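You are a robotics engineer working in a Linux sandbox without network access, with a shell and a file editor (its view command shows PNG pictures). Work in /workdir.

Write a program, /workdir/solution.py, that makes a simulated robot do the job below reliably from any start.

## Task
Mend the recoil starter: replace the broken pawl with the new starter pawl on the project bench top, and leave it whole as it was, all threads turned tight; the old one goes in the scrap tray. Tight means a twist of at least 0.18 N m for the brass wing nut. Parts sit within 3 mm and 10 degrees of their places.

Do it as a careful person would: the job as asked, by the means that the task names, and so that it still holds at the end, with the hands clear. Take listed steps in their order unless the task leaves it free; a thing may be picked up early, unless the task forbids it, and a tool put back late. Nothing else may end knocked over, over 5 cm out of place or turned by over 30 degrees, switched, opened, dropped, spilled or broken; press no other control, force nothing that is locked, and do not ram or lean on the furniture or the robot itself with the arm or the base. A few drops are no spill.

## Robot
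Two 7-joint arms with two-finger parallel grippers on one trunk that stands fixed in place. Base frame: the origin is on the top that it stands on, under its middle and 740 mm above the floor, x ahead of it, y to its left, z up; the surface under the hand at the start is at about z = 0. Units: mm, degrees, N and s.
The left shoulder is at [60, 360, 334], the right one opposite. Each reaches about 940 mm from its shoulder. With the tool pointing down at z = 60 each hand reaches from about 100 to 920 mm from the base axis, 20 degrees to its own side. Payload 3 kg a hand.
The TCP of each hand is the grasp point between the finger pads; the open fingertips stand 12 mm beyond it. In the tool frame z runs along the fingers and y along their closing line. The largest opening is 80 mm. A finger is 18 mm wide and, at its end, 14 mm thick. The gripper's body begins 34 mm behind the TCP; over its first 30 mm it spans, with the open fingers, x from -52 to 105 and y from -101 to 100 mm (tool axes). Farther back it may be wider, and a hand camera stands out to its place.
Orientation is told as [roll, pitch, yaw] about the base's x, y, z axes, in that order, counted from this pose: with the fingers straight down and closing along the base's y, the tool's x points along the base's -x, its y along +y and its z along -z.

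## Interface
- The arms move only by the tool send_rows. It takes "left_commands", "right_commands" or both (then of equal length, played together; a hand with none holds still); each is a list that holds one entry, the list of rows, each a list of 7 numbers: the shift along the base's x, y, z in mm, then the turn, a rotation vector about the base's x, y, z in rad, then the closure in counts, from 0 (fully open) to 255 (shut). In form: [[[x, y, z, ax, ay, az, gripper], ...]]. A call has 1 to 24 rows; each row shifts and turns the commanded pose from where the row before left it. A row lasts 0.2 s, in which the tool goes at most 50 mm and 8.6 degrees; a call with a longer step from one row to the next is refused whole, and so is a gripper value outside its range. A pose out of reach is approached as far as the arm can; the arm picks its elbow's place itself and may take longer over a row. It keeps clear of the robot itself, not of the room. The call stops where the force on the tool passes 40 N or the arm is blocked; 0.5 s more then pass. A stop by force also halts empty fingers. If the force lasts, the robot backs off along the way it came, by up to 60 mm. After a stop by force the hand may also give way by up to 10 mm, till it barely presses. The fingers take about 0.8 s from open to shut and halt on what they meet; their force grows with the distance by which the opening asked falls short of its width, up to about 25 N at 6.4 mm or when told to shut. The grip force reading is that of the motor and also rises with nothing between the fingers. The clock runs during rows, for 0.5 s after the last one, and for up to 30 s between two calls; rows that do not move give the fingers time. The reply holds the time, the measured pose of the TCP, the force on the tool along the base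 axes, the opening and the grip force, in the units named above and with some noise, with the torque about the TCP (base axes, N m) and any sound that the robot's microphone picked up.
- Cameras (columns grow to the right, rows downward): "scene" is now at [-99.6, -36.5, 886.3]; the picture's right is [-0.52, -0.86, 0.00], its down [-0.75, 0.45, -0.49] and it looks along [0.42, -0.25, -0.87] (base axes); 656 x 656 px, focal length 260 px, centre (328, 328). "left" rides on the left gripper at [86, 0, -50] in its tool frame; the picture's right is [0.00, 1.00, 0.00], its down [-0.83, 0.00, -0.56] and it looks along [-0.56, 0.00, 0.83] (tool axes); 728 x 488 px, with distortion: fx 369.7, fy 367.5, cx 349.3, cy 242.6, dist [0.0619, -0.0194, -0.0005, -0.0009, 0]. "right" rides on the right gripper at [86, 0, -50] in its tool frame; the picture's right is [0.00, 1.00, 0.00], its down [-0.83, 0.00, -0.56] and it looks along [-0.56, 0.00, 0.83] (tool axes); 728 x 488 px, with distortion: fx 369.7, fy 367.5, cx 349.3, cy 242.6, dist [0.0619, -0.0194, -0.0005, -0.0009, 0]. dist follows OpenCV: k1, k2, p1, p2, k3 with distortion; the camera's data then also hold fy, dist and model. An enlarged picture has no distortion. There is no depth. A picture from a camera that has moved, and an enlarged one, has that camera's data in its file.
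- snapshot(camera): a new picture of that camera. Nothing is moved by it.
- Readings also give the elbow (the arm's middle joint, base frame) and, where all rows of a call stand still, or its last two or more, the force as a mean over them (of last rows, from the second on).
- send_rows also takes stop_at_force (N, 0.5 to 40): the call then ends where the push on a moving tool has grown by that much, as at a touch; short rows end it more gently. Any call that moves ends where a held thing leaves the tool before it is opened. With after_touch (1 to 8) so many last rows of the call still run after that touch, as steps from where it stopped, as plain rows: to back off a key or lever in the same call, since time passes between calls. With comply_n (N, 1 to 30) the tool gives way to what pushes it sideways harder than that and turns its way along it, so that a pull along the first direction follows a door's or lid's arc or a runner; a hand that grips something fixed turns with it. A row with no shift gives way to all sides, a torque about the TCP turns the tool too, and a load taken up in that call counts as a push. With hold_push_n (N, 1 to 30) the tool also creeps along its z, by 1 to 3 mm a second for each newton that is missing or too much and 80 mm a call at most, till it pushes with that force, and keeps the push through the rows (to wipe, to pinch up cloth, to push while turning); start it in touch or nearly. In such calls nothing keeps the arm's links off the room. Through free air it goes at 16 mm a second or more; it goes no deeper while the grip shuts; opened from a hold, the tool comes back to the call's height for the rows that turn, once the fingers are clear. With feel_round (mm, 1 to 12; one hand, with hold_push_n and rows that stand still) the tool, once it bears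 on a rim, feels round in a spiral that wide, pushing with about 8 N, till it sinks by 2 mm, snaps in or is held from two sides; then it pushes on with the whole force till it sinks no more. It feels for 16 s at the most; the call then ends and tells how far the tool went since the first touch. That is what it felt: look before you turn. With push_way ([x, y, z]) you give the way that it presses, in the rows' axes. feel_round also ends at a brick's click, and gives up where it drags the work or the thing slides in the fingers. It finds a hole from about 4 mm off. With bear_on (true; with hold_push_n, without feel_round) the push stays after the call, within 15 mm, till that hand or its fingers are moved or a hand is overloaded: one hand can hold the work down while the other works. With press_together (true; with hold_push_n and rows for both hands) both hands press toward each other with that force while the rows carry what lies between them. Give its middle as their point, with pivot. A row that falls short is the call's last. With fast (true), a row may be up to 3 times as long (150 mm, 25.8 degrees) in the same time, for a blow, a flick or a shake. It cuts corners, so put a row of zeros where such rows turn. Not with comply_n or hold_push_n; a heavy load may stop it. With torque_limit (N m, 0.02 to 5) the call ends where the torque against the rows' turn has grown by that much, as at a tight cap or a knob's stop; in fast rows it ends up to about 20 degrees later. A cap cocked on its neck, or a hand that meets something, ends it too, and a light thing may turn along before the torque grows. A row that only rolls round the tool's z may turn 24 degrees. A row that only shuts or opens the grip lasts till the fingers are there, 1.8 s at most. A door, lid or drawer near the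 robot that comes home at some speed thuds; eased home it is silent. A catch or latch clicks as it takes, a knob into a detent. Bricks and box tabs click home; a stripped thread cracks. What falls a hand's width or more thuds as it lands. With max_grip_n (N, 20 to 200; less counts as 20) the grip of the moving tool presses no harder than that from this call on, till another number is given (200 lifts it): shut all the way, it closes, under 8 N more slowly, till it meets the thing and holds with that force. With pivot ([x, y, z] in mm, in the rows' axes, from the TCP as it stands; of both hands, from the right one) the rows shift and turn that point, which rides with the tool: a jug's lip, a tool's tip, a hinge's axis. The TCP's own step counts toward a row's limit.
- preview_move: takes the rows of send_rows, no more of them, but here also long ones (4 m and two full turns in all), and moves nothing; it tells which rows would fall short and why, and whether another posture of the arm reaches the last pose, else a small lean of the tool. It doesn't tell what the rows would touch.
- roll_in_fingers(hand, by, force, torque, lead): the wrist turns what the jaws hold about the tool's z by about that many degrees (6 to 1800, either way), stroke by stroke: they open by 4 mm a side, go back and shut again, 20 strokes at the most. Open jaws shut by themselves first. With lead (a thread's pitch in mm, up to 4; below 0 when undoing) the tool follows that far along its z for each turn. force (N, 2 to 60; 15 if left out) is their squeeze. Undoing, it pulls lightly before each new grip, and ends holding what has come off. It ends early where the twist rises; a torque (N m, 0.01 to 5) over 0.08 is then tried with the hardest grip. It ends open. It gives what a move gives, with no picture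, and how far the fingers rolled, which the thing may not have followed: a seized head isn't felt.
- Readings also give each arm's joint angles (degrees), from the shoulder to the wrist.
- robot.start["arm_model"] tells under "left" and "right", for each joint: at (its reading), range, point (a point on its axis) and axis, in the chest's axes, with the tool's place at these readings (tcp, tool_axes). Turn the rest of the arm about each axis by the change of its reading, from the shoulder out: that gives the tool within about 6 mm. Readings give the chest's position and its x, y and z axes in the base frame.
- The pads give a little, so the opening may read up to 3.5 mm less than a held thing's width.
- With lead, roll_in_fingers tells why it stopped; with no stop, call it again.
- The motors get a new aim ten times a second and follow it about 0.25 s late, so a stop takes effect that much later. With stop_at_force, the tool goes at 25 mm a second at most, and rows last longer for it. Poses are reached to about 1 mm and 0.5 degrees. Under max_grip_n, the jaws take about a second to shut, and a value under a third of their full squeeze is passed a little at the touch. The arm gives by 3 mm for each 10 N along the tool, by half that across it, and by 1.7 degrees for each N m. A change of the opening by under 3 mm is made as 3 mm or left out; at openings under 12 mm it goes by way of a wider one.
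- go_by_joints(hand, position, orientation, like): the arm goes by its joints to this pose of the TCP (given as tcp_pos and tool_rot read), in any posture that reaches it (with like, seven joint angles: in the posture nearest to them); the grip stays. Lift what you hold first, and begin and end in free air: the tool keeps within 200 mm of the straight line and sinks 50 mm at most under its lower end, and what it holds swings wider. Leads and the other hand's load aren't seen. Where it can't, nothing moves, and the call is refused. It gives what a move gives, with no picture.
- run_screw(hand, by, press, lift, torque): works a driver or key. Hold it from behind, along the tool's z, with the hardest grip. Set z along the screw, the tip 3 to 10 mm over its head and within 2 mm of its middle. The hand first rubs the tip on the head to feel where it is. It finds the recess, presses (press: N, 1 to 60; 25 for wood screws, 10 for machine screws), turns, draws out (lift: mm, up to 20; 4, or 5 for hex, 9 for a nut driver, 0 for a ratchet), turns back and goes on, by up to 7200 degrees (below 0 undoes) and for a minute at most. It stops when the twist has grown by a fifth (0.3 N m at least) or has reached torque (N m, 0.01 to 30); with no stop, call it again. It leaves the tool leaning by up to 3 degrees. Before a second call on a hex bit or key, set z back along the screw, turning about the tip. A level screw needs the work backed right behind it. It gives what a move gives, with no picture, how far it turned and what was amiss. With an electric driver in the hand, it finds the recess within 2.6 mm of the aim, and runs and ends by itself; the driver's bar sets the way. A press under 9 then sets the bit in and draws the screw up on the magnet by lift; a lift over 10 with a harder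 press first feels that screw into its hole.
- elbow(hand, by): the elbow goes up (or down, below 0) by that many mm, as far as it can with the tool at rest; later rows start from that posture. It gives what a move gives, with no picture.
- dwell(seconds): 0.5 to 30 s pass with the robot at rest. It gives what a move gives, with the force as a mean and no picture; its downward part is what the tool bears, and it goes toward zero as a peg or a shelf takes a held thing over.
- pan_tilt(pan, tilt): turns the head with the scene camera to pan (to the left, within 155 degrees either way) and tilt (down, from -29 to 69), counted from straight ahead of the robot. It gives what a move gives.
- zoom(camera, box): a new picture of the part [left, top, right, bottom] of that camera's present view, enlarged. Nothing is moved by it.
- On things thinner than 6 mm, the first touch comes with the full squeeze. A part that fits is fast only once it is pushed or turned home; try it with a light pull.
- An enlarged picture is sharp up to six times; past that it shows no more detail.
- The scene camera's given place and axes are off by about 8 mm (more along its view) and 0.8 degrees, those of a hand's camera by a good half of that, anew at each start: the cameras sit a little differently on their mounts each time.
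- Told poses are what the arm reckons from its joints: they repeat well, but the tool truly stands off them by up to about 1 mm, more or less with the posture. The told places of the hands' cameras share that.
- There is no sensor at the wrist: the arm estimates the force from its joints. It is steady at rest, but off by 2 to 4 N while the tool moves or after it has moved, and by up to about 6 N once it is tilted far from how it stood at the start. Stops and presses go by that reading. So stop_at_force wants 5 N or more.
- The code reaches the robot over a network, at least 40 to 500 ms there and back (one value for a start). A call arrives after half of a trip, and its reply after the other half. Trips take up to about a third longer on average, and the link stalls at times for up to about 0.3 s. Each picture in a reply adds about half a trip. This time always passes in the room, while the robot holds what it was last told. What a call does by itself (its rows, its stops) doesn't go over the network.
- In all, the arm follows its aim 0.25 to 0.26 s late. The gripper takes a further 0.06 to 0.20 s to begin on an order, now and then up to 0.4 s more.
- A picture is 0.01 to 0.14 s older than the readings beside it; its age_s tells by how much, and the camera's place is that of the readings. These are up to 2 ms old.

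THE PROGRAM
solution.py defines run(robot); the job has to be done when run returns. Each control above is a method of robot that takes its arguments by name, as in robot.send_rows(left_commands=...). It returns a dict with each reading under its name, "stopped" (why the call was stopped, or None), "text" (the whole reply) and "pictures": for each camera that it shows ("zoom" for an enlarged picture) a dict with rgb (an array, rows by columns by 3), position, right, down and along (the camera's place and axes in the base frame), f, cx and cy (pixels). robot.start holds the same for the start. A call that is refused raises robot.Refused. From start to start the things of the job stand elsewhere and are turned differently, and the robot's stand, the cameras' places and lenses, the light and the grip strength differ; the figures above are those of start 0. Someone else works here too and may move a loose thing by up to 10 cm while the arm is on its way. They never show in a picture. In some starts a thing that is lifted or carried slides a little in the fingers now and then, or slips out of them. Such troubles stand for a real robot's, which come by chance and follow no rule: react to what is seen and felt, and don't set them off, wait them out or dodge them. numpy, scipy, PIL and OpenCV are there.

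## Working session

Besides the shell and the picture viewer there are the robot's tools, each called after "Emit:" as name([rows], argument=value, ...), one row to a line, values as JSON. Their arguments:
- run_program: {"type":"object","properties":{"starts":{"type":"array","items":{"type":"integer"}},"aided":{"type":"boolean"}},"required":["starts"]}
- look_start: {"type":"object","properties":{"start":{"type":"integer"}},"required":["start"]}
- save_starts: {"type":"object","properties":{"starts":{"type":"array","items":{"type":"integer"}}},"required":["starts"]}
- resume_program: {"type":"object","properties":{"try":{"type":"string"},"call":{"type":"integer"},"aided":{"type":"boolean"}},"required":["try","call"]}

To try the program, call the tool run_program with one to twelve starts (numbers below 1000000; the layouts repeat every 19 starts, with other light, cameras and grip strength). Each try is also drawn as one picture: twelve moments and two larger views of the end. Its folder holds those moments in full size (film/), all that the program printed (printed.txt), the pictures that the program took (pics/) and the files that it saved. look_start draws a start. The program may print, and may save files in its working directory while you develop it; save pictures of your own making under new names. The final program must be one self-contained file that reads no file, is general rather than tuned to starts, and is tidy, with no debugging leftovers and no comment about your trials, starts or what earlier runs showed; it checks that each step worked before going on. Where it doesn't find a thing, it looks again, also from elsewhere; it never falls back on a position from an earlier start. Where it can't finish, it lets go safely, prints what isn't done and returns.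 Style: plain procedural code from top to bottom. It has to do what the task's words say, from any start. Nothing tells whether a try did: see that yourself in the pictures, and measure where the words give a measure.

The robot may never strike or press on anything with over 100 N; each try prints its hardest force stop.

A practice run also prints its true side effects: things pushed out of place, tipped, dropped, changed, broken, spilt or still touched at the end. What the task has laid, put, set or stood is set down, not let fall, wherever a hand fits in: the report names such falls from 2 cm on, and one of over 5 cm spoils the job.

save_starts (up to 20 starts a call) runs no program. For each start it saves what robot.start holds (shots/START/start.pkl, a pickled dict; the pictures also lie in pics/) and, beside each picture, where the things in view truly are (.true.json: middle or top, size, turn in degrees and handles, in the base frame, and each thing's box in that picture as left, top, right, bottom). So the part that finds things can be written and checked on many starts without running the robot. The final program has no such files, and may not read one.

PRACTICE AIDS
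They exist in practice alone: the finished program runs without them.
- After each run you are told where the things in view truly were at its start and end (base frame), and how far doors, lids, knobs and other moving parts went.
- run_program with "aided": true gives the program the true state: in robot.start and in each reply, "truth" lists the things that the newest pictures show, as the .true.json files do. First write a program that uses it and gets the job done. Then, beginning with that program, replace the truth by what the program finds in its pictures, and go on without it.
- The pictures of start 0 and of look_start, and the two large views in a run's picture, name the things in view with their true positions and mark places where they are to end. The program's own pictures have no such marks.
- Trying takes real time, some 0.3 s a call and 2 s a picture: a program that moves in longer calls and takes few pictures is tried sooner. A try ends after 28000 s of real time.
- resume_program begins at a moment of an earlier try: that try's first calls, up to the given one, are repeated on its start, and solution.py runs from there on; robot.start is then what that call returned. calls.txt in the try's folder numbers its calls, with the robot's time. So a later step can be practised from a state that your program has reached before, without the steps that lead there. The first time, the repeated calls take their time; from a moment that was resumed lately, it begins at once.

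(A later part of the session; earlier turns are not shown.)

```bash
cd /workdir && awk '/unscrew_nut/{f=1} f' runs/024_start19/log.txt | grep -E "send#|go_by|TRUTH" | cut -c1-420 | head -90
```

```text
  send#22 l 1 t 48.1 [221.4, -81.2, 191.5] [-0.1, -0.1, -65.0] F [0.8, -1.4, -0.5] Tz -0.08 w 48.0 q3 12.0 el [86.9, 284.0, 651.0] 
  send#23 l 11 t 51.1 [257.2, -299.5, 134.1] [0.0, 0.2, -65.0] F [0.1, 0.5, 0.4] Tz 0.01 w 48.0 q3 8.4 el [153.9, 118.0, 533.0] 
    > go_by_joints left [257.20 -299.50 134.10] [0.00 0.20 -65.00] [74.90 38.00 -0.30 93.70 0.16 49.00]
    < go_by_joints  = True 
    send#27 l 18 t 58.1 [257.5, -299.2, 113.4] [0.2, 0.2, 159.8] F [1.0, -0.8, -1.3] Tz -0.07 w 48.0 q3 23.6 el [194.1, 124.8, 517.1] 
    send#28 l 9 t 60.7 [256.7, -300.2, 89.5] [0.0, -0.1, 159.5] F [-0.3, 0.9, -0.1] Tz 0.09 w 48.0 q3 23.1 el [198.1, 117.1, 503.9] 
    send#29 l 1 t 62.0 [256.7, -299.9, 89.6] [0.0, -0.1, 159.5] F [0.0, 2.5, -0.3] Tz 0.11 w 17.2 q3 23.0 el [198.1, 117.1, 503.9] 
  send#30 l 10 t 64.8 [257.3, -300.1, 90.3] [-0.1, -0.3, -19.8] F [3.8, -3.9, 0.5] Tz 0.02 w 17.2 q3 -11.1 el [109.0, 90.9, 512.0] 
        TRUTH brass wing nut [257.0, -300.0, 83.0] 160.0 0
    send#31 l 3 t 66.6 [256.0, -300.2, 90.4] [-0.1, -0.4, -20.2] F [2.0, -1.3, 0.0] Tz 0.01 w 48.1 q3 -11.0 el [109.0, 90.9, 512.0] 
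    send#33 l 24 t 73.0 [256.8, -300.3, 90.8] [0.0, 0.3, 160.7] F [0.9, -0.4, 0.0] Tz -0.06 w 48.1 q3 22.0 el [194.1, 117.0, 504.8] 
    send#34 l 1 t 74.4 [256.8, -300.0, 90.8] [0.0, 0.3, 160.8] F [0.8, 1.0, 0.7] Tz 0.04 w 16.9 q3 22.0 el [194.1, 116.9, 506.0] 
  send#35 l 9 t 77.2 [257.4, -300.3, 91.5] [-0.2, 0.1, -19.6] F [4.4, -2.0, -0.8] Tz 0.07 w 16.8 q3 -4.7 el [126.0, 95.2, 513.9] 
        TRUTH brass wing nut [257.0, -300.0, 84.0] -21.0 0
    send#36 l 3 t 79.1 [256.1, -300.0, 91.4] [-0.2, 0.1, -20.1] F [2.0, -2.0, 0.5] Tz 0.03 w 47.8 q3 -4.5 el [126.1, 96.1, 513.9] 
    send#38 l 24 t 85.9 [256.2, -300.2, 91.3] [0.1, 0.3, 158.6] F [0.4, 1.4, 0.1] Tz -0.14 w 47.8 q3 38.7 el [239.1, 132.0, 485.9] 
    send#39 l 1 t 87.8 [256.4, -299.8, 91.3] [0.1, 0.2, 158.6] F [0.3, 2.6, 1.0] Tz -0.03 w 16.9 q3 38.7 el [238.9, 132.9, 485.9] 
  send#40 l 10 t 91.3 [257.3, -300.1, 92.4] [0.1, 0.1, -19.5] F [3.5, 2.0, 1.4] Tz -0.08 w 16.8 q3 38.8 el [238.9, 131.9, 485.1] !! the left forearm leant on something, up to 15 N
        TRUTH brass wing nut [257.0, -300.0, 85.0] 161.0 0
    send#41 l 3 t 93.1 [256.6, -300.4, 92.8] [0.1, 0.1, -20.0] F [0.7, -0.9, -0.5] Tz 0.0 w 47.8 q3 38.9 el [239.0, 133.0, 485.1] 
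    send#43 l 24 t 99.3 [256.3, -300.7, 91.8] [0.2, 0.2, 160.6] F [0.4, -0.8, -1.9] Tz -0.04 w 47.8 q3 59.9 el [291.9, 153.9, 433.9] !! the left forearm leant on something, up to 18 N
    send#44 l 1 t 100.7 [255.5, -300.4, 90.0] [0.1, 0.3, 160.4] F [3.4, 0.1, -1.0] Tz -0.01 w 17.2 q3 59.8 el [292.1, 153.0, 434.2] !! the left forearm leant on something, up to 41 N / stopped in row 1 (left hand): the arm was blocked (forearm on something outside); the commanded pose is now the measured one
  send#45 l 9 t 102.8 [256.4, -301.2, 90.3] [0.2, 0.0, -84.9] F [2.1, -5.7, -1.4] Tz -0.12 w 17.2 q3 47.0 el [261.0, 140.0, 468.1] !! left hand out of reach, approached as far as the arm can: row 6 (row 6: the arm would meet the robot's body; short by 0.0 mm and 5.0 degrees) / the left forearm leant on something, up to 15 N
        TRUTH brass wing nut [256.0, -301.0, 85.0] -84.0 0
    send#46 l 3 t 105.0 [256.4, -301.2, 90.3] [0.1, 0.0, -84.7] F [-0.8, 0.3, -0.6] Tz -0.14 w 48.1 q3 47.0 el [261.0, 140.0, 468.1] 
    send#48 l 2 t 106.9 [255.1, -299.5, 91.6] [-0.2, 0.4, -85.2] F [1.9, 1.0, 0.5] Tz 0.1 w 48.1 q3 47.3 el [261.2, 141.1, 469.1] 
    send#49 l 1 t 108.3 [256.0, -299.1, 91.8] [-0.1, 0.4, -85.1] F [3.6, 0.3, -0.3] Tz 0.09 w 17.2 q3 47.3 el [261.2, 141.1, 469.1] 
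  send#50 l 4 t 109.3 [256.0, -299.1, 91.8] [0.0, 0.5, -84.7] F [3.5, 3.7, -0.1] Tz -0.01 w 17.2 q3 47.2 el [261.0, 139.8, 469.2] !! left hand out of reach, approached as far as the arm can: row 1 (row 1: the arm would meet the robot's body; short by 0.0 mm and 15.0 degrees)
    send#51 l 3 t 111.2 [255.4, -299.1, 91.8] [0.0, 0.5, -84.2] F [0.6, 0.6, -0.1] Tz 0.08 w 48.1 q3 47.1 el [259.8, 139.9, 469.0] 
    send#53 l 2 t 113.1 [256.0, -299.9, 91.8] [-0.1, -0.2, -83.7] F [0.0, 0.0, 0.4] Tz 0.04 w 48.1 q3 47.1 el [261.1, 141.1, 469.9] 
    send#54 l 1 t 114.5 [256.0, -299.9, 91.8] [-0.1, -0.2, -83.7] F [-0.2, 0.0, 0.5] Tz 0.03 w 17.2 q3 47.1 el [261.1, 141.1, 469.9] 
  send#55 l 4 t 116.5 [255.5, -300.3, 92.1] [0.0, -0.2, -20.1] F [1.6, -1.7, 1.3] Tz -0.11 w 17.2 q3 46.2 el [257.9, 139.9, 472.2] 
        TRUTH brass wing nut [256.0, -301.0, 85.0] -20.0 0
    send#56 l 3 t 118.3 [256.3, -299.7, 92.0] [0.0, -0.2, -20.1] F [-0.6, -1.2, 1.9] Tz -0.04 w 48.1 q3 46.2 el [257.9, 139.9, 472.2] 
    send#58 l 24 t 124.1 [255.8, -300.1, 92.6] [0.2, 0.2, -142.9] F [1.0, 0.1, -0.8] Tz -0.04 w 48.1 q3 56.2 el [282.9, 150.1, 446.8] !! the left forearm leant on something, up to 38 N / stopped in row 18 (left hand): the arm was blocked (forearm on something outside); the commanded pose is now the measured one
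    send#59 l 1 t 125.5 [256.1, -300.1, 92.9] [0.2, 0.2, -142.9] F [0.7, 0.4, 0.4] Tz -0.09 w 16.9 q3 56.3 el [282.9, 150.1, 446.8] 
          TRUTH brass wing nut [256.0, -300.0, 85.0] 2.0 0
  send#60 l 9 t 127.2 [255.9, -299.9, 93.1] [0.0, 0.2, -85.2] F [0.9, -0.4, 0.1] Tz 0.03 w 16.9 q3 49.6 el [267.1, 143.2, 463.9] !! left hand out of reach, approached as far as the arm can: row 4 (row 4: the arm would meet the robot's body; short by 0.0 mm and 20.0 degrees)
        TRUTH brass wing nut [256.0, -300.0, 86.0] 60.0 0
    send#61 l 3 t 128.9 [255.9, -299.9, 93.0] [0.0, 0.2, -85.3] F [1.8, 1.7, -0.6] Tz 0.02 w 47.9 q3 49.6 el [267.1, 143.2, 463.9] 
    send#63 l 6 t 131.6 [255.3, -299.5, 91.8] [0.5, 0.0, -120.5] F [1.2, -0.3, 0.3] Tz 0.05 w 47.9 q3 52.8 el [275.3, 146.9, 456.9] 
    send#64 l 1 t 133.1 [255.5, -299.7, 91.9] [0.5, 0.0, -120.5] F [1.6, -0.7, 0.4] Tz 0.09 w 17.2 q3 52.8 el [275.0, 147.1, 455.8] 
  send#65 l 6 t 134.6 [255.4, -299.7, 92.0] [0.2, 0.0, -84.6] F [-0.5, 0.6, 0.0] Tz -0.02 w 17.2 q3 48.9 el [265.1, 141.9, 466.0] !! left hand out of reach, approached as far as the arm can: row 3 (row 3: the arm would meet the robot's body; short by 0.0 mm and 15.0 degrees)
        TRUTH brass wing nut [255.0, -300.0, 86.0] 96.0 0
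    send#66 l 3 t 136.2 [255.4, -299.7, 92.0] [0.2, 0.0, -84.7] F [-0.9, 0.4, -0.4] Tz -0.05 w 48.1 q3 48.9 el [265.1, 141.9, 466.0] 
    send#68 l 2 t 138.1 [255.4, -299.7, 92.0] [0.2, 0.0, -84.7] F [-0.9, 0.4, -0.4] Tz -0.05 w 48.1 q3 48.9 el [265.1, 141.9, 466.0] 
    send#69 l 1 t 139.5 [255.4, -299.7, 92.0] [0.2, 0.0, -84.8] F [0.1, 0.4, 0.0] Tz -0.01 w 17.2 q3 48.9 el [265.1, 141.9, 466.0] 
  send#70 l 4 t 140.6 [255.4, -299.7, 92.0] [0.2, 0.0, -83.8] F [-1.3, 0.3, 0.6] Tz -0.05 w 17.2 q3 48.7 el [265.1, 141.9, 466.0] !! left hand out of reach, approached as far as the arm can: row 1 (row 1: the arm would meet the robot's body; short by 0.0 mm and 15.0 degrees)
    send#71 l 3 t 142.3 [255.4, -299.7, 91.9] [0.2, 0.0, -83.8] F [-1.6, 0.2, 0.6] Tz -0.03 w 48.1 q3 48.7 el [265.1, 141.9, 466.0] 
    send#73 l 2 t 144.3 [255.4, -299.7, 91.9] [0.2, 0.0, -83.8] F [-1.5, 0.2, 0.6] Tz -0.03 w 48.1 q3 48.7 el [265.1, 141.9, 466.0] 
    send#74 l 1 t 145.8 [255.5, -299.4, 92.4] [-0.2, -0.1, -83.5] F [-0.5, -0.1, 0.6] Tz 0.0 w 17.2 q3 48.8 el [264.9, 142.7, 466.9] 
  send#75 l 4 t 148.8 [254.4, -299.5, 92.6] [0.1, 0.0, -83.6] F [-1.6, 0.5, 1.1] Tz 0.01 w 17.2 q3 59.9 el [292.0, 154.1, 436.2] !! the left forearm leant on something, up to 49 N / stopped in row 1 (left hand): the arm was blocked; the commanded pose is now the measured one
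        TRUTH broken pawl [282.0, -315.0, 55.0] -20.0 0
    send#76 l 3 t 150.9 [254.4, -299.5, 92.6] [-0.2, -0.1, -83.6] F [0.0, 0.5, -0.6] Tz -0.05 w 48.1 q3 56.1 el [284.1, 151.1, 446.9] !! the left forearm leant on something, up to 11 N
    send#78 l 2 t 153.7 [252.9, -299.6, 92.9] [0.0, -0.1, -83.7] F [1.0, -1.1, 0.7] Tz 0.05 w 48.1 q3 55.4 el [281.1, 148.8, 449.9] !! the left forearm leant on something, up to 44 N / stopped in row 1 (left hand): the arm was blocked; the commanded pose is now the measured one
    send#79 l 1 t 155.0 [254.2, -299.2, 92.7] [0.1, -0.1, -83.7] F [0.4, 0.0, 0.2] Tz -0.09 w 17.2 q3 55.3 el [281.0, 150.1, 450.0] 
          TRUTH starter pawl [225.0, -290.0, 55.0] 160.0 0
          TRUTH guide plate [254.0, -300.0, 68.0] -20.0 0
          TRUTH starter pawl [169.0, -102.0, 18.0] -44.0 0
  send#80 l 4 t 156.0 [254.1, -299.2, 92.7] [0.1, -0.2, -82.7] F [3.4, -1.6, 0.4] Tz -0.1 w 17.2 q3 55.2 el [280.9, 149.9, 451.0] !! left hand out of reach, approached as far as the arm can: row 1 (row 1: the arm would meet the robot's body; short by 0.0 mm and 15.0 degrees)
    send#81 l 3 t 157.8 [252.5, -299.5, 92.8] [0.1, -0.2, -82.7] F [0.1, -1.6, 1.5] Tz 0.0 w 48.1 q3 55.2 el [281.1, 149.0, 451.1] 
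    send#83 l 2 t 159.7 [253.7, -300.5, 92.7] [-0.2, 0.3, -81.5] F [0.8, 0.7, 0.9] Tz -0.16 w 48.1 q3 55.1 el [280.0, 148.1, 449.1] 
    send#84 l 1 t 161.2 [254.1, -300.0, 92.7] [-0.1, 0.3, -81.5] F [0.8, 3.4, 0.0] Tz -0.04 w 17.2 q3 55.0 el [280.1, 148.0, 450.0] 
  send#85 l 4 t 162.7 [254.0, -300.1, 92.9] [-0.2, 0.3, -20.1] F [-1.1, 0.6, 1.0] Tz 0.05 w 17.2 q3 47.7 el [262.0, 142.0, 469.1] 
        TRUTH brass wing nut [254.0, -300.0, 86.0] 160.0 0
    send#86 l 3 t 164.6 [254.0, -300.1, 92.8] [-0.2, 0.3, -20.2] F [-0.6, 0.6, 0.8] Tz 0.03 w 48.1 q3 47.7 el [262.0, 142.0, 469.1] 
    send#88 l 24 t 167.3 [254.6, -300.5, 92.8] [-0.3, -0.2, -58.6] F [2.0, -1.2, -1.5] Tz -0.03 w 48.1 q3 52.5 el [274.0, 147.1, 457.1] !! left hand out of reach, approached as far as the arm can: row 6 (row 6: the arm would meet the robot's body; short by 0.0 mm and 8.0 degrees)
    send#89 l 1 t 168.7 [254.5, -300.5, 92.8] [-0.3, -0.2, -58.5] F [2.0, -1.1, -0.7] Tz -0.07 w 17.2 q3 52.5 el [274.0, 147.1, 457.1] 
          TRUTH brass wing nut [254.0, -300.0, 86.0] 156.0 0
  send#90 l 9 t 170.3 [254.7, -300.0, 93.0] [-0.1, 0.0, 2.3] F [0.7, 1.5, 0.0] Tz -0.11 w 17.2 q3 44.5 el [253.1, 138.1, 476.0] !! left hand out of reach, approached as far as the arm can: row 4 (row 4: the arm would meet the robot's body; short by 0.0 mm and 19.0 degrees)
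        TRUTH brass wing nut [254.0, -300.0, 86.0] -143.0 0
    send#91 l 3 t 172.1 [254.7, -300.0, 92.9] [-0.1, 0.0, 2.3] F [0.5, 1.0, 0.0] Tz -0.14 w 48.1 q3 44.5 el [253.1, 138.1, 476.0] 
    send#93 l 20 t 175.4 [254.2, -300.3, 93.1] [-0.2, 0.0, -58.4] F [1.1, -2.0, 1.8] Tz -0.1 w 48.1 q3 51.8 el [272.0, 146.1, 459.1] !! left hand out of reach, approached as far as the arm can: row 9 (row 9: the arm would meet the robot's body; short by 0.0 mm and 8.0 degrees)
    send#94 l 1 t 176.9 [254.2, -300.3, 93.2] [-0.2, 0.0, -58.3] F [1.4, -1.8, 1.7] Tz -0.02 w 36.4 q3 51.8 el [272.0, 146.1, 459.1] 
    send#95 l 1 t 178.2 [254.2, -300.3, 93.1] [-0.2, 0.0, -58.3] F [1.4, -1.8, 1.5] Tz -0.05 w 48.4 q3 51.8 el [272.0, 146.1, 459.1] 
    send#96 l 15 t 182.0 [253.7, -301.0, 129.9] [0.5, -0.1, -143.2] F [2.7, 0.0, -0.9] Tz 0.0 w 48.4 q3 63.7 el [293.0, 161.8, 449.0] !! the left forearm leant on something, up to 24 N
    send#98 l 2 t 184.7 [254.6, -301.3, 126.4] [0.3, 0.0, -143.6] F [0.3, -1.1, -2.4] Tz -0.01 w 48.4 q3 59.6 el [284.0, 158.0, 459.0] !! the left forearm leant on something, up to 37 N / stopped in row 2 (left hand): the arm was blocked (forearm on something outside); the commanded pose is now the measured one
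    send#99 l 13 t 188.1 [254.8, -299.9, 93.0] [0.3, 0.0, -143.6] F [2.1, -2.8, 0.2] Tz 0.16 w 48.4 q3 57.0 el [285.1, 150.9, 445.0] 
    send#100 l 1 t 189.7 [254.6, -299.9, 92.7] [-0.1, -0.1, -143.6] F [1.3, -1.7, 0.3] Tz 0.11 w 17.2 q3 57.1 el [284.8, 151.0, 443.9] 
  send#101 l 7 t 191.3 [254.3, -299.7, 92.8] [-0.1, -0.2, -87.3] F [1.1, -1.1, -0.9] Tz 0.1 w 17.2 q3 51.0 el [270.2, 144.8, 462.3] !! left hand out of reach, approached as far as the arm can: row 4 (row 4: the arm would meet the robot's body; short by 0.0 mm and 14.0 degrees)
        TRUTH brass wing nut [254.0, -300.0, 86.0] -87.0 0
    send#102 l 3 t 193.2 [254.3, -299.7, 92.8] [-0.1, -0.2, -87.4] F [1.8, -1.3, -1.1] Tz 0.08 w 48.1 q3 51.0 el [270.2, 144.8, 462.3] 
    send#104 l 2 t 195.1 [254.3, -299.7, 92.8] [-0.1, -0.2, -87.4] F [1.8, -1.4, -1.1] Tz 0.08 w 48.1 q3 51.0 el [270.2, 144.8, 462.3] 
    send#105 l 1 t 196.9 [254.3, -299.7, 92.8] [-0.1, -0.2, -87.4] F [1.7, -1.4, -1.1] Tz 0.08 w 17.2 q3 51.0 el [270.2, 144.8, 462.3] 
  send#106 l 4 t 197.9 [254.3, -299.7, 92.8] [-0.1, -0.2, -87.4] F [1.6, -1.4, -1.0] Tz 0.07 w 17.2 q3 51.0 el [270.2, 144.8, 462.3] !! left hand out of reach, approached as far as the arm can: row 1 (row 1: the arm would meet the robot's body; short by 0.0 mm and 17.0 degrees)
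    send#107 l 3 t 199.7 [254.3, -299.7, 92.7] [-0.1, -0.2, -87.4] F [1.8, -1.3, -1.1] Tz 0.07 w 48.1 q3 51.0 el [270.2, 144.8, 462.3] 
    send#109 l 2 t 201.7 [254.3, -299.8, 92.7] [-0.1, -0.2, -87.4] F [1.8, -1.3, -1.1] Tz 0.07 w 48.1 q3 51.0 el [270.2, 144.8, 462.3] 
    send#110 l 1 t 203.3 [254.3, -299.7, 92.7] [-0.1, -0.2, -87.4] F [1.7, -1.4, -1.1] Tz 0.07 w 17.2 q3 51.0 el [270.2, 144.8, 462.3] 
  send#111 l 4 t 204.3 [254.3, -299.7, 92.7] [-0.1, -0.2, -87.4] F [1.6, -1.4, -1.1] Tz 0.07 w 17.2 q3 51.0 el [270.2, 144.8, 462.3] !! left hand out of reach, approached as far as the arm can: row 1 (row 1: the arm would meet the robot's body; short by 0.0 mm and 17.0 degrees)
    send#112 l 3 t 206.1 [254.3, -299.7, 92.7] [-0.1, -0.2, -87.4] F [1.7, -1.4, -1.2] Tz 0.07 w 48.1 q3 51.0 el [270.2, 144.8, 462.3] 
```

```bash
cd /workdir && cat src/00_head.py src/10_geom.py src/20_parts.py src/40_motion.py
```

```text
import cv2
import numpy as np
from scipy.spatial.transform import Rotation


# ---------------------------------------------------------------- poses

def pose_at(x, y, z, yaw=0.0, tilt=(0.0, 0.0, 0.0)):
    """4x4 pose: turned by yaw about z, after the rotation vector tilt (degrees)."""
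    a = np.radians(yaw)
    pose = np.eye(4)
    pose[:2, :2] = [[np.cos(a), -np.sin(a)], [np.sin(a), np.cos(a)]]
    if any(tilt):
        pose[:3, :3] = pose[:3, :3] @ Rotation.from_rotvec(tilt, degrees=True).as_matrix()
    pose[:3, 3] = x, y, z
    return pose


def carry_points(pose, points):
    return np.asarray(points, float) @ pose[:3, :3].T + pose[:3, 3]


def yaw_of(pose):
    return np.degrees(np.arctan2(pose[1, 0], pose[0, 0]))


def tilt_of(pose):
    return np.degrees(np.arccos(np.clip(pose[2, 2], -1, 1)))


def raised(pose, by):
    return pose_at(0, 0, by) @ pose


def nearest_angle(angle, near, period=360.0):
    return (angle - near + period / 2) % period - period / 2 + near


# ---------------------------------------------------------------- shapes
# A shape is a list of pieces. A piece has points along its edges with their
# directions, and, if it is a convex solid, the planes that bound it.

def line(corners, spacing=0.8, closed=False):
    corners = np.asarray(corners, float)
    ends = np.roll(corners, -1, 0) if closed else corners[1:]
    points, ways = [], []
    for a, b in zip(corners, ends):
        length = np.linalg.norm(b - a)
        count = max(1, round(length / spacing))
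        points.append(a + np.outer((np.arange(count) + 0.5) / count, b - a))
        ways.append(np.tile((b - a) / length, (count, 1)))
    return {"points": np.vstack(points), "ways": np.vstack(ways)}


def ring(radius, z, spacing=0.8):
    a = np.linspace(0, 2 * np.pi, max(12, round(2 * np.pi * radius / spacing)), endpoint=False)
    return {"points": np.c_[radius * np.cos(a), radius * np.sin(a), z + 0 * a],
            "ways": np.c_[-np.sin(a), np.cos(a), 0 * a]}


def joined(pieces):
    return {key: np.vstack([piece[key] for piece in pieces]) for key in ("points", "ways")}


def walls(outline, low, high):
    """Bounding planes of a prism on a convex, anticlockwise outline."""
    outline = np.asarray(outline, float)
    side = np.roll(outline, -1, 0) - outline
    normal = np.c_[side[:, 1], -side[:, 0]] / np.linalg.norm(side, axis=1)[:, None]
    planes = np.c_[normal, np.zeros(len(normal)), -(normal * outline).sum(1)]
    return np.vstack([planes, [0, 0, 1, -high], [0, 0, -1, low]])


def prism(outline, low, high, spacing=0.8, uprights=None):
    edges = [line([(x, y, z) for x, y in outline], spacing, True) for z in (low, high)]
    edges += [line([(x, y, low), (x, y, high)], spacing) for x, y in uprights or outline]
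    return dict(joined(edges), planes=walls(outline, low, high))


def box(x0, x1, y0, y1, low, high, spacing=0.8):
    return prism([(x0, y0), (x1, y0), (x1, y1), (x0, y1)], low, high, spacing)


def cylinder(radius, low, high, spacing=0.8):
    a = np.linspace(0, 2 * np.pi, 32, endpoint=False)
    return dict(joined([ring(radius, low, spacing), ring(radius, high, spacing)]),
                planes=walls(radius * np.c_[np.cos(a), np.sin(a)], low, high),
                barrel=(radius, low, high, spacing), frame=np.eye(4))


def screen(piece):
    """A solid that only hides what is behind it."""
    return {"points": np.zeros((0, 3)), "ways": np.zeros((0, 3)), "planes": piece["planes"]}


def placed(shape, pose):
    out = []
    for piece in shape:
        piece = dict(piece, points=carry_points(pose, piece["points"]), ways=piece["ways"] @ pose[:3, :3].T)
        if "planes" in piece:
            piece["planes"] = piece["planes"] @ np.linalg.inv(pose)
        if "frame" in piece:
            piece["frame"] = pose @ piece["frame"]
        out.append(piece)
    return out


def edges_seen(shape, eye, screens=()):
    """Edge points of a shape, with their directions, that neither it nor the screens hide from the eye."""
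    edges = []
    for piece in shape:
        own = [piece]
        if "barrel" in piece:
            radius, low, high, spacing = piece["barrel"]
            x, y, _ = carry_points(np.linalg.inv(piece["frame"]), eye)
            spread = np.arccos(min(1.0, radius / max(np.hypot(x, y), 1e-6)))
            for a in np.arctan2(y, x) + np.array([spread, -spread]):
                ends = [(radius * np.cos(a), radius * np.sin(a), z) for z in (low, high)]
                own.append(line(carry_points(piece["frame"], ends), spacing))
        own = joined(own)
        free = np.ones(len(own["points"]), bool)
        for other in shape:
            if "planes" in piece and "planes" in other and other is not piece:
                free &= (own["points"] @ other["planes"][:, :3].T + other["planes"][:, 3]).max(1) > 0.05
        edges.append({key: own[key][free] for key in own})
    edges = joined(edges)
    points, ways = edges["points"], edges["ways"]
    for piece in [*shape, *screens]:
        if "planes" in piece and len(points):
            normals = piece["planes"][:, :3].T
            start = points @ normals + piece["planes"][:, 3] + 0.12
            slope = (eye - points) @ normals
            crossing = -start / np.where(abs(slope) < 1e-9, 1e-9, slope)
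            enter = np.where(slope < 0, crossing, 0).max(1)
            leave = np.where(slope >= 0, crossing, 1).min(1)
            points, ways = points[enter >= leave], ways[enter >= leave]
    return points, ways
# ---------------------------------------------------------------- the things, in mm
# The starter's origin is on the bench under its stud, with x toward the pull handle.
# A part's origin is in the middle of its underside; a pawl's y runs from its eye to its tip.

REEL_Z, PLATE_Z, NUT_Z, THREAD_Z, PITCH = 49.0, 62.0, 74.0, 81.5, 1.25
SEATS = [pose_at(31, 0, REEL_Z), pose_at(-31, 0, REEL_Z, 180)]

EYE = placed([cylinder(5.5, 0, 11), ring(2.9, 10.2)], pose_at(0, -10, 0))
PAWL = EYE + [prism([(4.5, -6.8), (5.3, -2), (5.3, 9.5), (-5.3, 15.5), (-5.3, -2), (-4.5, -6.8)], 0, 11,
                    uprights=[(5.3, 9.5), (-5.3, 15.5)])]
STUMP = EYE + [prism([(4.5, -6.8), (5.3, -2), (5.3, 7.5), (-0.8, 4), (-0.8, -6.8)], 0, 11, uprights=[(5.3, 7.5)]),
               prism([(-0.8, -6.8), (-0.8, 4), (-5.3, 6.5), (-5.3, -2), (-4.5, -6.8)], 0, 11,
                     uprights=[(-5.3, 6.5)])]
PLATE = [cylinder(28.8, 0, 11.3, 1.5), ring(28.8, 8.4, 1.5), ring(4.6, 11.8)]
WING = placed([prism([(8, 1), (13, 3), (18.5, 9.5), (18.5, 17.5), (14.5, 18), (8, 9.5)], -1.8, 1.8)],
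              pose_at(0, 0, 0, 0, (90, 0, 0)))
NUT = [cylinder(8.6, 0, 10.6), ring(4.65, 10.7)] + WING + placed(WING, pose_at(0, 0, 0, 180))

RIM = [ring(65.68, REEL_Z, 3), ring(72.45, 50, 3), ring(75.56, 49.62, 3)]
BOARD = [(-92.5, -87.6), (136.6, -87.6), (136.6, 87.6), (-92.5, 87.6)]
HOUSING = RIM + [line([(x, y, 19.1) for x, y in BOARD], 4, True), screen(prism(BOARD, 0, 19)),
                 screen(cylinder(75, 20, 48.5)), screen(box(75, 127, -9, 9, 28, 48)),
                 screen(box(104, 128, -41, 41, 24, 51))]
for lug in (-57.8, 57.7), (57.8, 57.7), (57.8, -57.7):
    HOUSING += placed([ring(10.1, 21.5, 1.5)], pose_at(*lug, 0))
SPINDLE = [cylinder(12.95, REEL_Z, 60.5, 1.5), cylinder(7, 61, 70), cylinder(3.9, 70, 85.5), ring(2.95, 88.1)]
PIN_AND_RIBS = (placed([cylinder(2.5, 0, 9)], pose_at(0, -10, 0))
                + [box(x, x + 2.9, -3, 10.7, 0, 3.9, 1.5) for x in (-9.2, 6.3)])
TRAY = [line([(side * x, end * y, 30) for side, end in ((1, 1), (-1, 1), (-1, -1), (1, -1))], 3, True)
        for x, y in ((70, 55), (65, 50))]

UPRIGHT = (0, 0, 0)
PAWL_RESTS = [UPRIGHT, (0, 90, 0), (0, -90, 0), (0, 180, 0)]
NUT_RESTS = [UPRIGHT, (90, 0, 0), (88, 17, -17), (88, -17, 17), (133, 0, 0), (180, 0, 0)]

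# grasp: the hand's pose on the part; across: the part's width there; opening: the jaws' on the way to it;
# period: the turn after which it looks the same (0: any); lift: how far it rises to clear its pin or stud;
# rests: the ways in which it can lie, as rotation vectors.
PARTS = {
    "wing nut": dict(shape=NUT, size=20, grasp=pose_at(0, 0, 15.5), across=17.2, opening=48, period=180,
                     lift=16, rests=NUT_RESTS),
    "guide plate": dict(shape=PLATE, size=31, grasp=pose_at(0, 0, 15), across=57.5, opening=80, period=0,
                        lift=19, rests=[UPRIGHT, (20, 0, 0)]),
    "broken pawl": dict(shape=STUMP, size=17, grasp=pose_at(0, -4, 18.3), across=22.2, opening=36, period=360,
                        lift=13, rests=PAWL_RESTS),
    "new pawl": dict(shape=PAWL, size=17, grasp=pose_at(-2.1, 0, 15, 11.7), across=30.8, opening=44, period=360,
                     lift=13, rests=PAWL_RESTS),
    "sound pawl": dict(shape=PAWL),
}


def points_of(name, pose):
    return carry_points(pose, joined(PARTS[name]["shape"])["points"])


def middle_of(name, pose):
    return points_of(name, pose).mean(0)
# ---------------------------------------------------------------- moving the hands
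# A hand's pose is that of its TCP, with z up and the camera behind (at -x) while the fingers point down.

MIDDLE_YAW = {"left": -100.0, "right": 10.0}
STILL = [0.0] * 6
LEFT_BASE = np.array([60.0, 360.0])
CROSSING = np.array([290.0, -200.0])  # the right hand changes sides here, well short of the leaflet


class Unfinished(Exception):
    """The job can't go on."""


class OutOfReach(Unfinished):
    """One hand can't get at a part."""


def hand_pose(job, hand):
    now = job["now"]
    pose = pose_at(*now[hand + "_tcp_pos"])
    pose[:3, :3] = Rotation.from_euler("xyz", now[hand + "_tool_rot"], degrees=True).as_matrix()
    return pose


def hand_yaw(job, hand):
    return nearest_angle(yaw_of(hand_pose(job, hand)), MIDDLE_YAW[hand])


def between(hand, start, goal, shares):
    """Poses on the straight line between two, the wrist turning the way that stays within its range."""
    ends = []
    for pose in start, goal:
        yaw = nearest_angle(yaw_of(pose), MIDDLE_YAW[hand])
        lean = Rotation.from_matrix((pose_at(0, 0, 0, -yaw) @ pose)[:3, :3]).as_rotvec(degrees=True)
        ends.append(np.array([*pose[:3, 3], yaw, *lean]))
    steps = [ends[0] + share * (ends[1] - ends[0]) for share in shares]
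    return [pose_at(*step[:4], step[4:]) for step in steps], np.linalg.norm((ends[1] - ends[0])[3:])


def send(job, hand, rows, width=None, **options):
    """Play rows of shift and turn with the jaws at an opening; returns why the robot stopped, if it did."""
    if width is not None:
        job["width"][hand] = width
    closure = float(np.clip(255 * (1 - job["width"][hand] / 80), 0, 255))
    rows = [[*map(float, row), closure] for row in rows]
    for first in range(0, len(rows), 24):
        job["now"] = job["robot"].send_rows(**{hand + "_commands": [rows[first:first + 24]]}, **options)
        if job["now"]["stopped"]:
            break
    return job["now"]["stopped"]


def rows_along(path):
    return [[*(b - a)[:3, 3], *Rotation.from_matrix(b[:3, :3] @ a[:3, :3].T).as_rotvec()]
            for a, b in zip(path, path[1:])]


def move(job, hand, *poses, width=None, step=30.0, **options):
    """Go through poses on straight lines and come to rest; returns why the robot stopped, if it did."""
    rows = []
    for start, goal in zip((hand_pose(job, hand), *poses), poses):
        _, turn = between(hand, start, goal, [])
        count = int(max(np.linalg.norm((goal - start)[:3, 3]) / step, turn / 8)) + 1
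        rows += rows_along(between(hand, start, goal, np.linspace(0, 1, count + 1))[0])
    return send(job, hand, rows + [STILL], width, **options)


def way_to(job, hand, goal):
    """Poses that lead up, over the things and down to a goal. A part is carried no higher than it must be."""
    stations, path = [hand_pose(job, hand), goal], []
    if hand == "right" and (stations[0][1, 3] > CROSSING[1]) != (goal[1, 3] > CROSSING[1]):
        halfway = between(hand, *stations, [0.5])[0][0]
        stations.insert(1, shifted(halfway, CROSSING - halfway[:2, 3]))
    for start, end in zip(stations, stations[1:]):
        _, turn = between(hand, start, end, [])
        count = int(max(np.hypot(*(end - start)[:2, 3]) / 28, turn / 60)) + 2
        path += between(hand, start, end, np.linspace(0, 1, count))[0]
    heights = np.interp([np.hypot(*(pose - job["starter"])[:2, 3]) for pose in path], [80, 130, 170, 210],
                        [122, 88, 88, 55] if job["held"][hand] else [122, 122, 110, 90])
    return [raised(pose, max(0, height - pose[2, 3])) for pose, height in zip(path, heights)] + [goal]


def in_reach(job, hand, goal):
    path = [hand_pose(job, hand), *way_to(job, hand, goal)]
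    path = [*path[:-2:len(path) // 20 + 1], *path[-2:]]
    rows = [[*map(float, row), 0.0] for row in rows_along(path)]
    return "fall short" not in job["robot"].preview_move(**{hand + "_commands": [rows]})["text"]


def travel(job, hand, goal, width=None):
    """Go to a pose by way of free air; False if the hand lost what it held on the way."""
    for _ in range(3):
        stopped = move(job, hand, *way_to(job, hand, goal), width=width)
        if job["held"][hand] and not holding(job, hand):
            return False
        if not stopped and np.linalg.norm((hand_pose(job, hand) - goal)[:3, 3]) < 10:
            return True
        move(job, hand, raised(hand_pose(job, hand), 30))
        set_elbow(job, hand)
    raise Unfinished(f"the {hand} arm's way is barred")


def settle(job, hand, goal, within=0.3):
    """Bring the hand exactly over a pose. Small steps stick in the joints, so each try comes down from above."""
    for _ in range(5):
        here = hand_pose(job, hand)
        turn = Rotation.from_matrix(here[:3, :3] @ goal[:3, :3].T).magnitude()
        if np.hypot(*(here - goal)[:2, 3]) < within and abs((here - goal)[2, 3]) < 1.5 and turn < 0.012:
            return
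        move(job, hand, raised(goal, 6), goal, step=3)


def lower(job, hand, height):
    """Go gently down to a height, or till something bears; returns how far above it the hand ended."""
    for _ in range(3):
        gap = hand_pose(job, hand)[2, 3] - height
        count = int(gap / 1.3) + 1
        if gap < 1.2 or not send(job, hand, [[0, 0, -gap / count, 0, 0, 0]] * count, stop_at_force=6):
            break
        if job["held"][hand] and not holding(job, hand):
            break
    return hand_pose(job, hand)[2, 3] - height


def grip(job, hand, width):
    send(job, hand, [STILL], width)
    return job["now"][hand + "_width"]


def holding(job, hand):
    return job["width"][hand] == 0 and job["now"][hand + "_width"] > 2


def go_by_joints(job, hand, position, orientation, like):
    """Go to a pose in the posture nearest to given joint angles; False if the robot finds no way there."""
    try:
        job["now"] = job["robot"].go_by_joints(hand=hand, position=position, orientation=orientation, like=like)
    except job["robot"].Refused:
        return False
    return not job["now"]["stopped"]


def set_elbow(job, hand):
    """In free air, swing the left elbow inward: turning the wrist clockwise swings it out toward the post."""
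    now = job["now"]
    joints = np.array(now[hand + "_joint angles"])
    swing = -12 - 0.18 * hand_yaw(job, hand) - joints[2]
    if hand == "left" and abs(swing) > 5:
        like = joints + swing * np.array([-1, 0, 1, 0, -0.8, 0, 0.5])
        go_by_joints(job, hand, now[hand + "_tcp_pos"], now[hand + "_tool_rot"], like.tolist())
```

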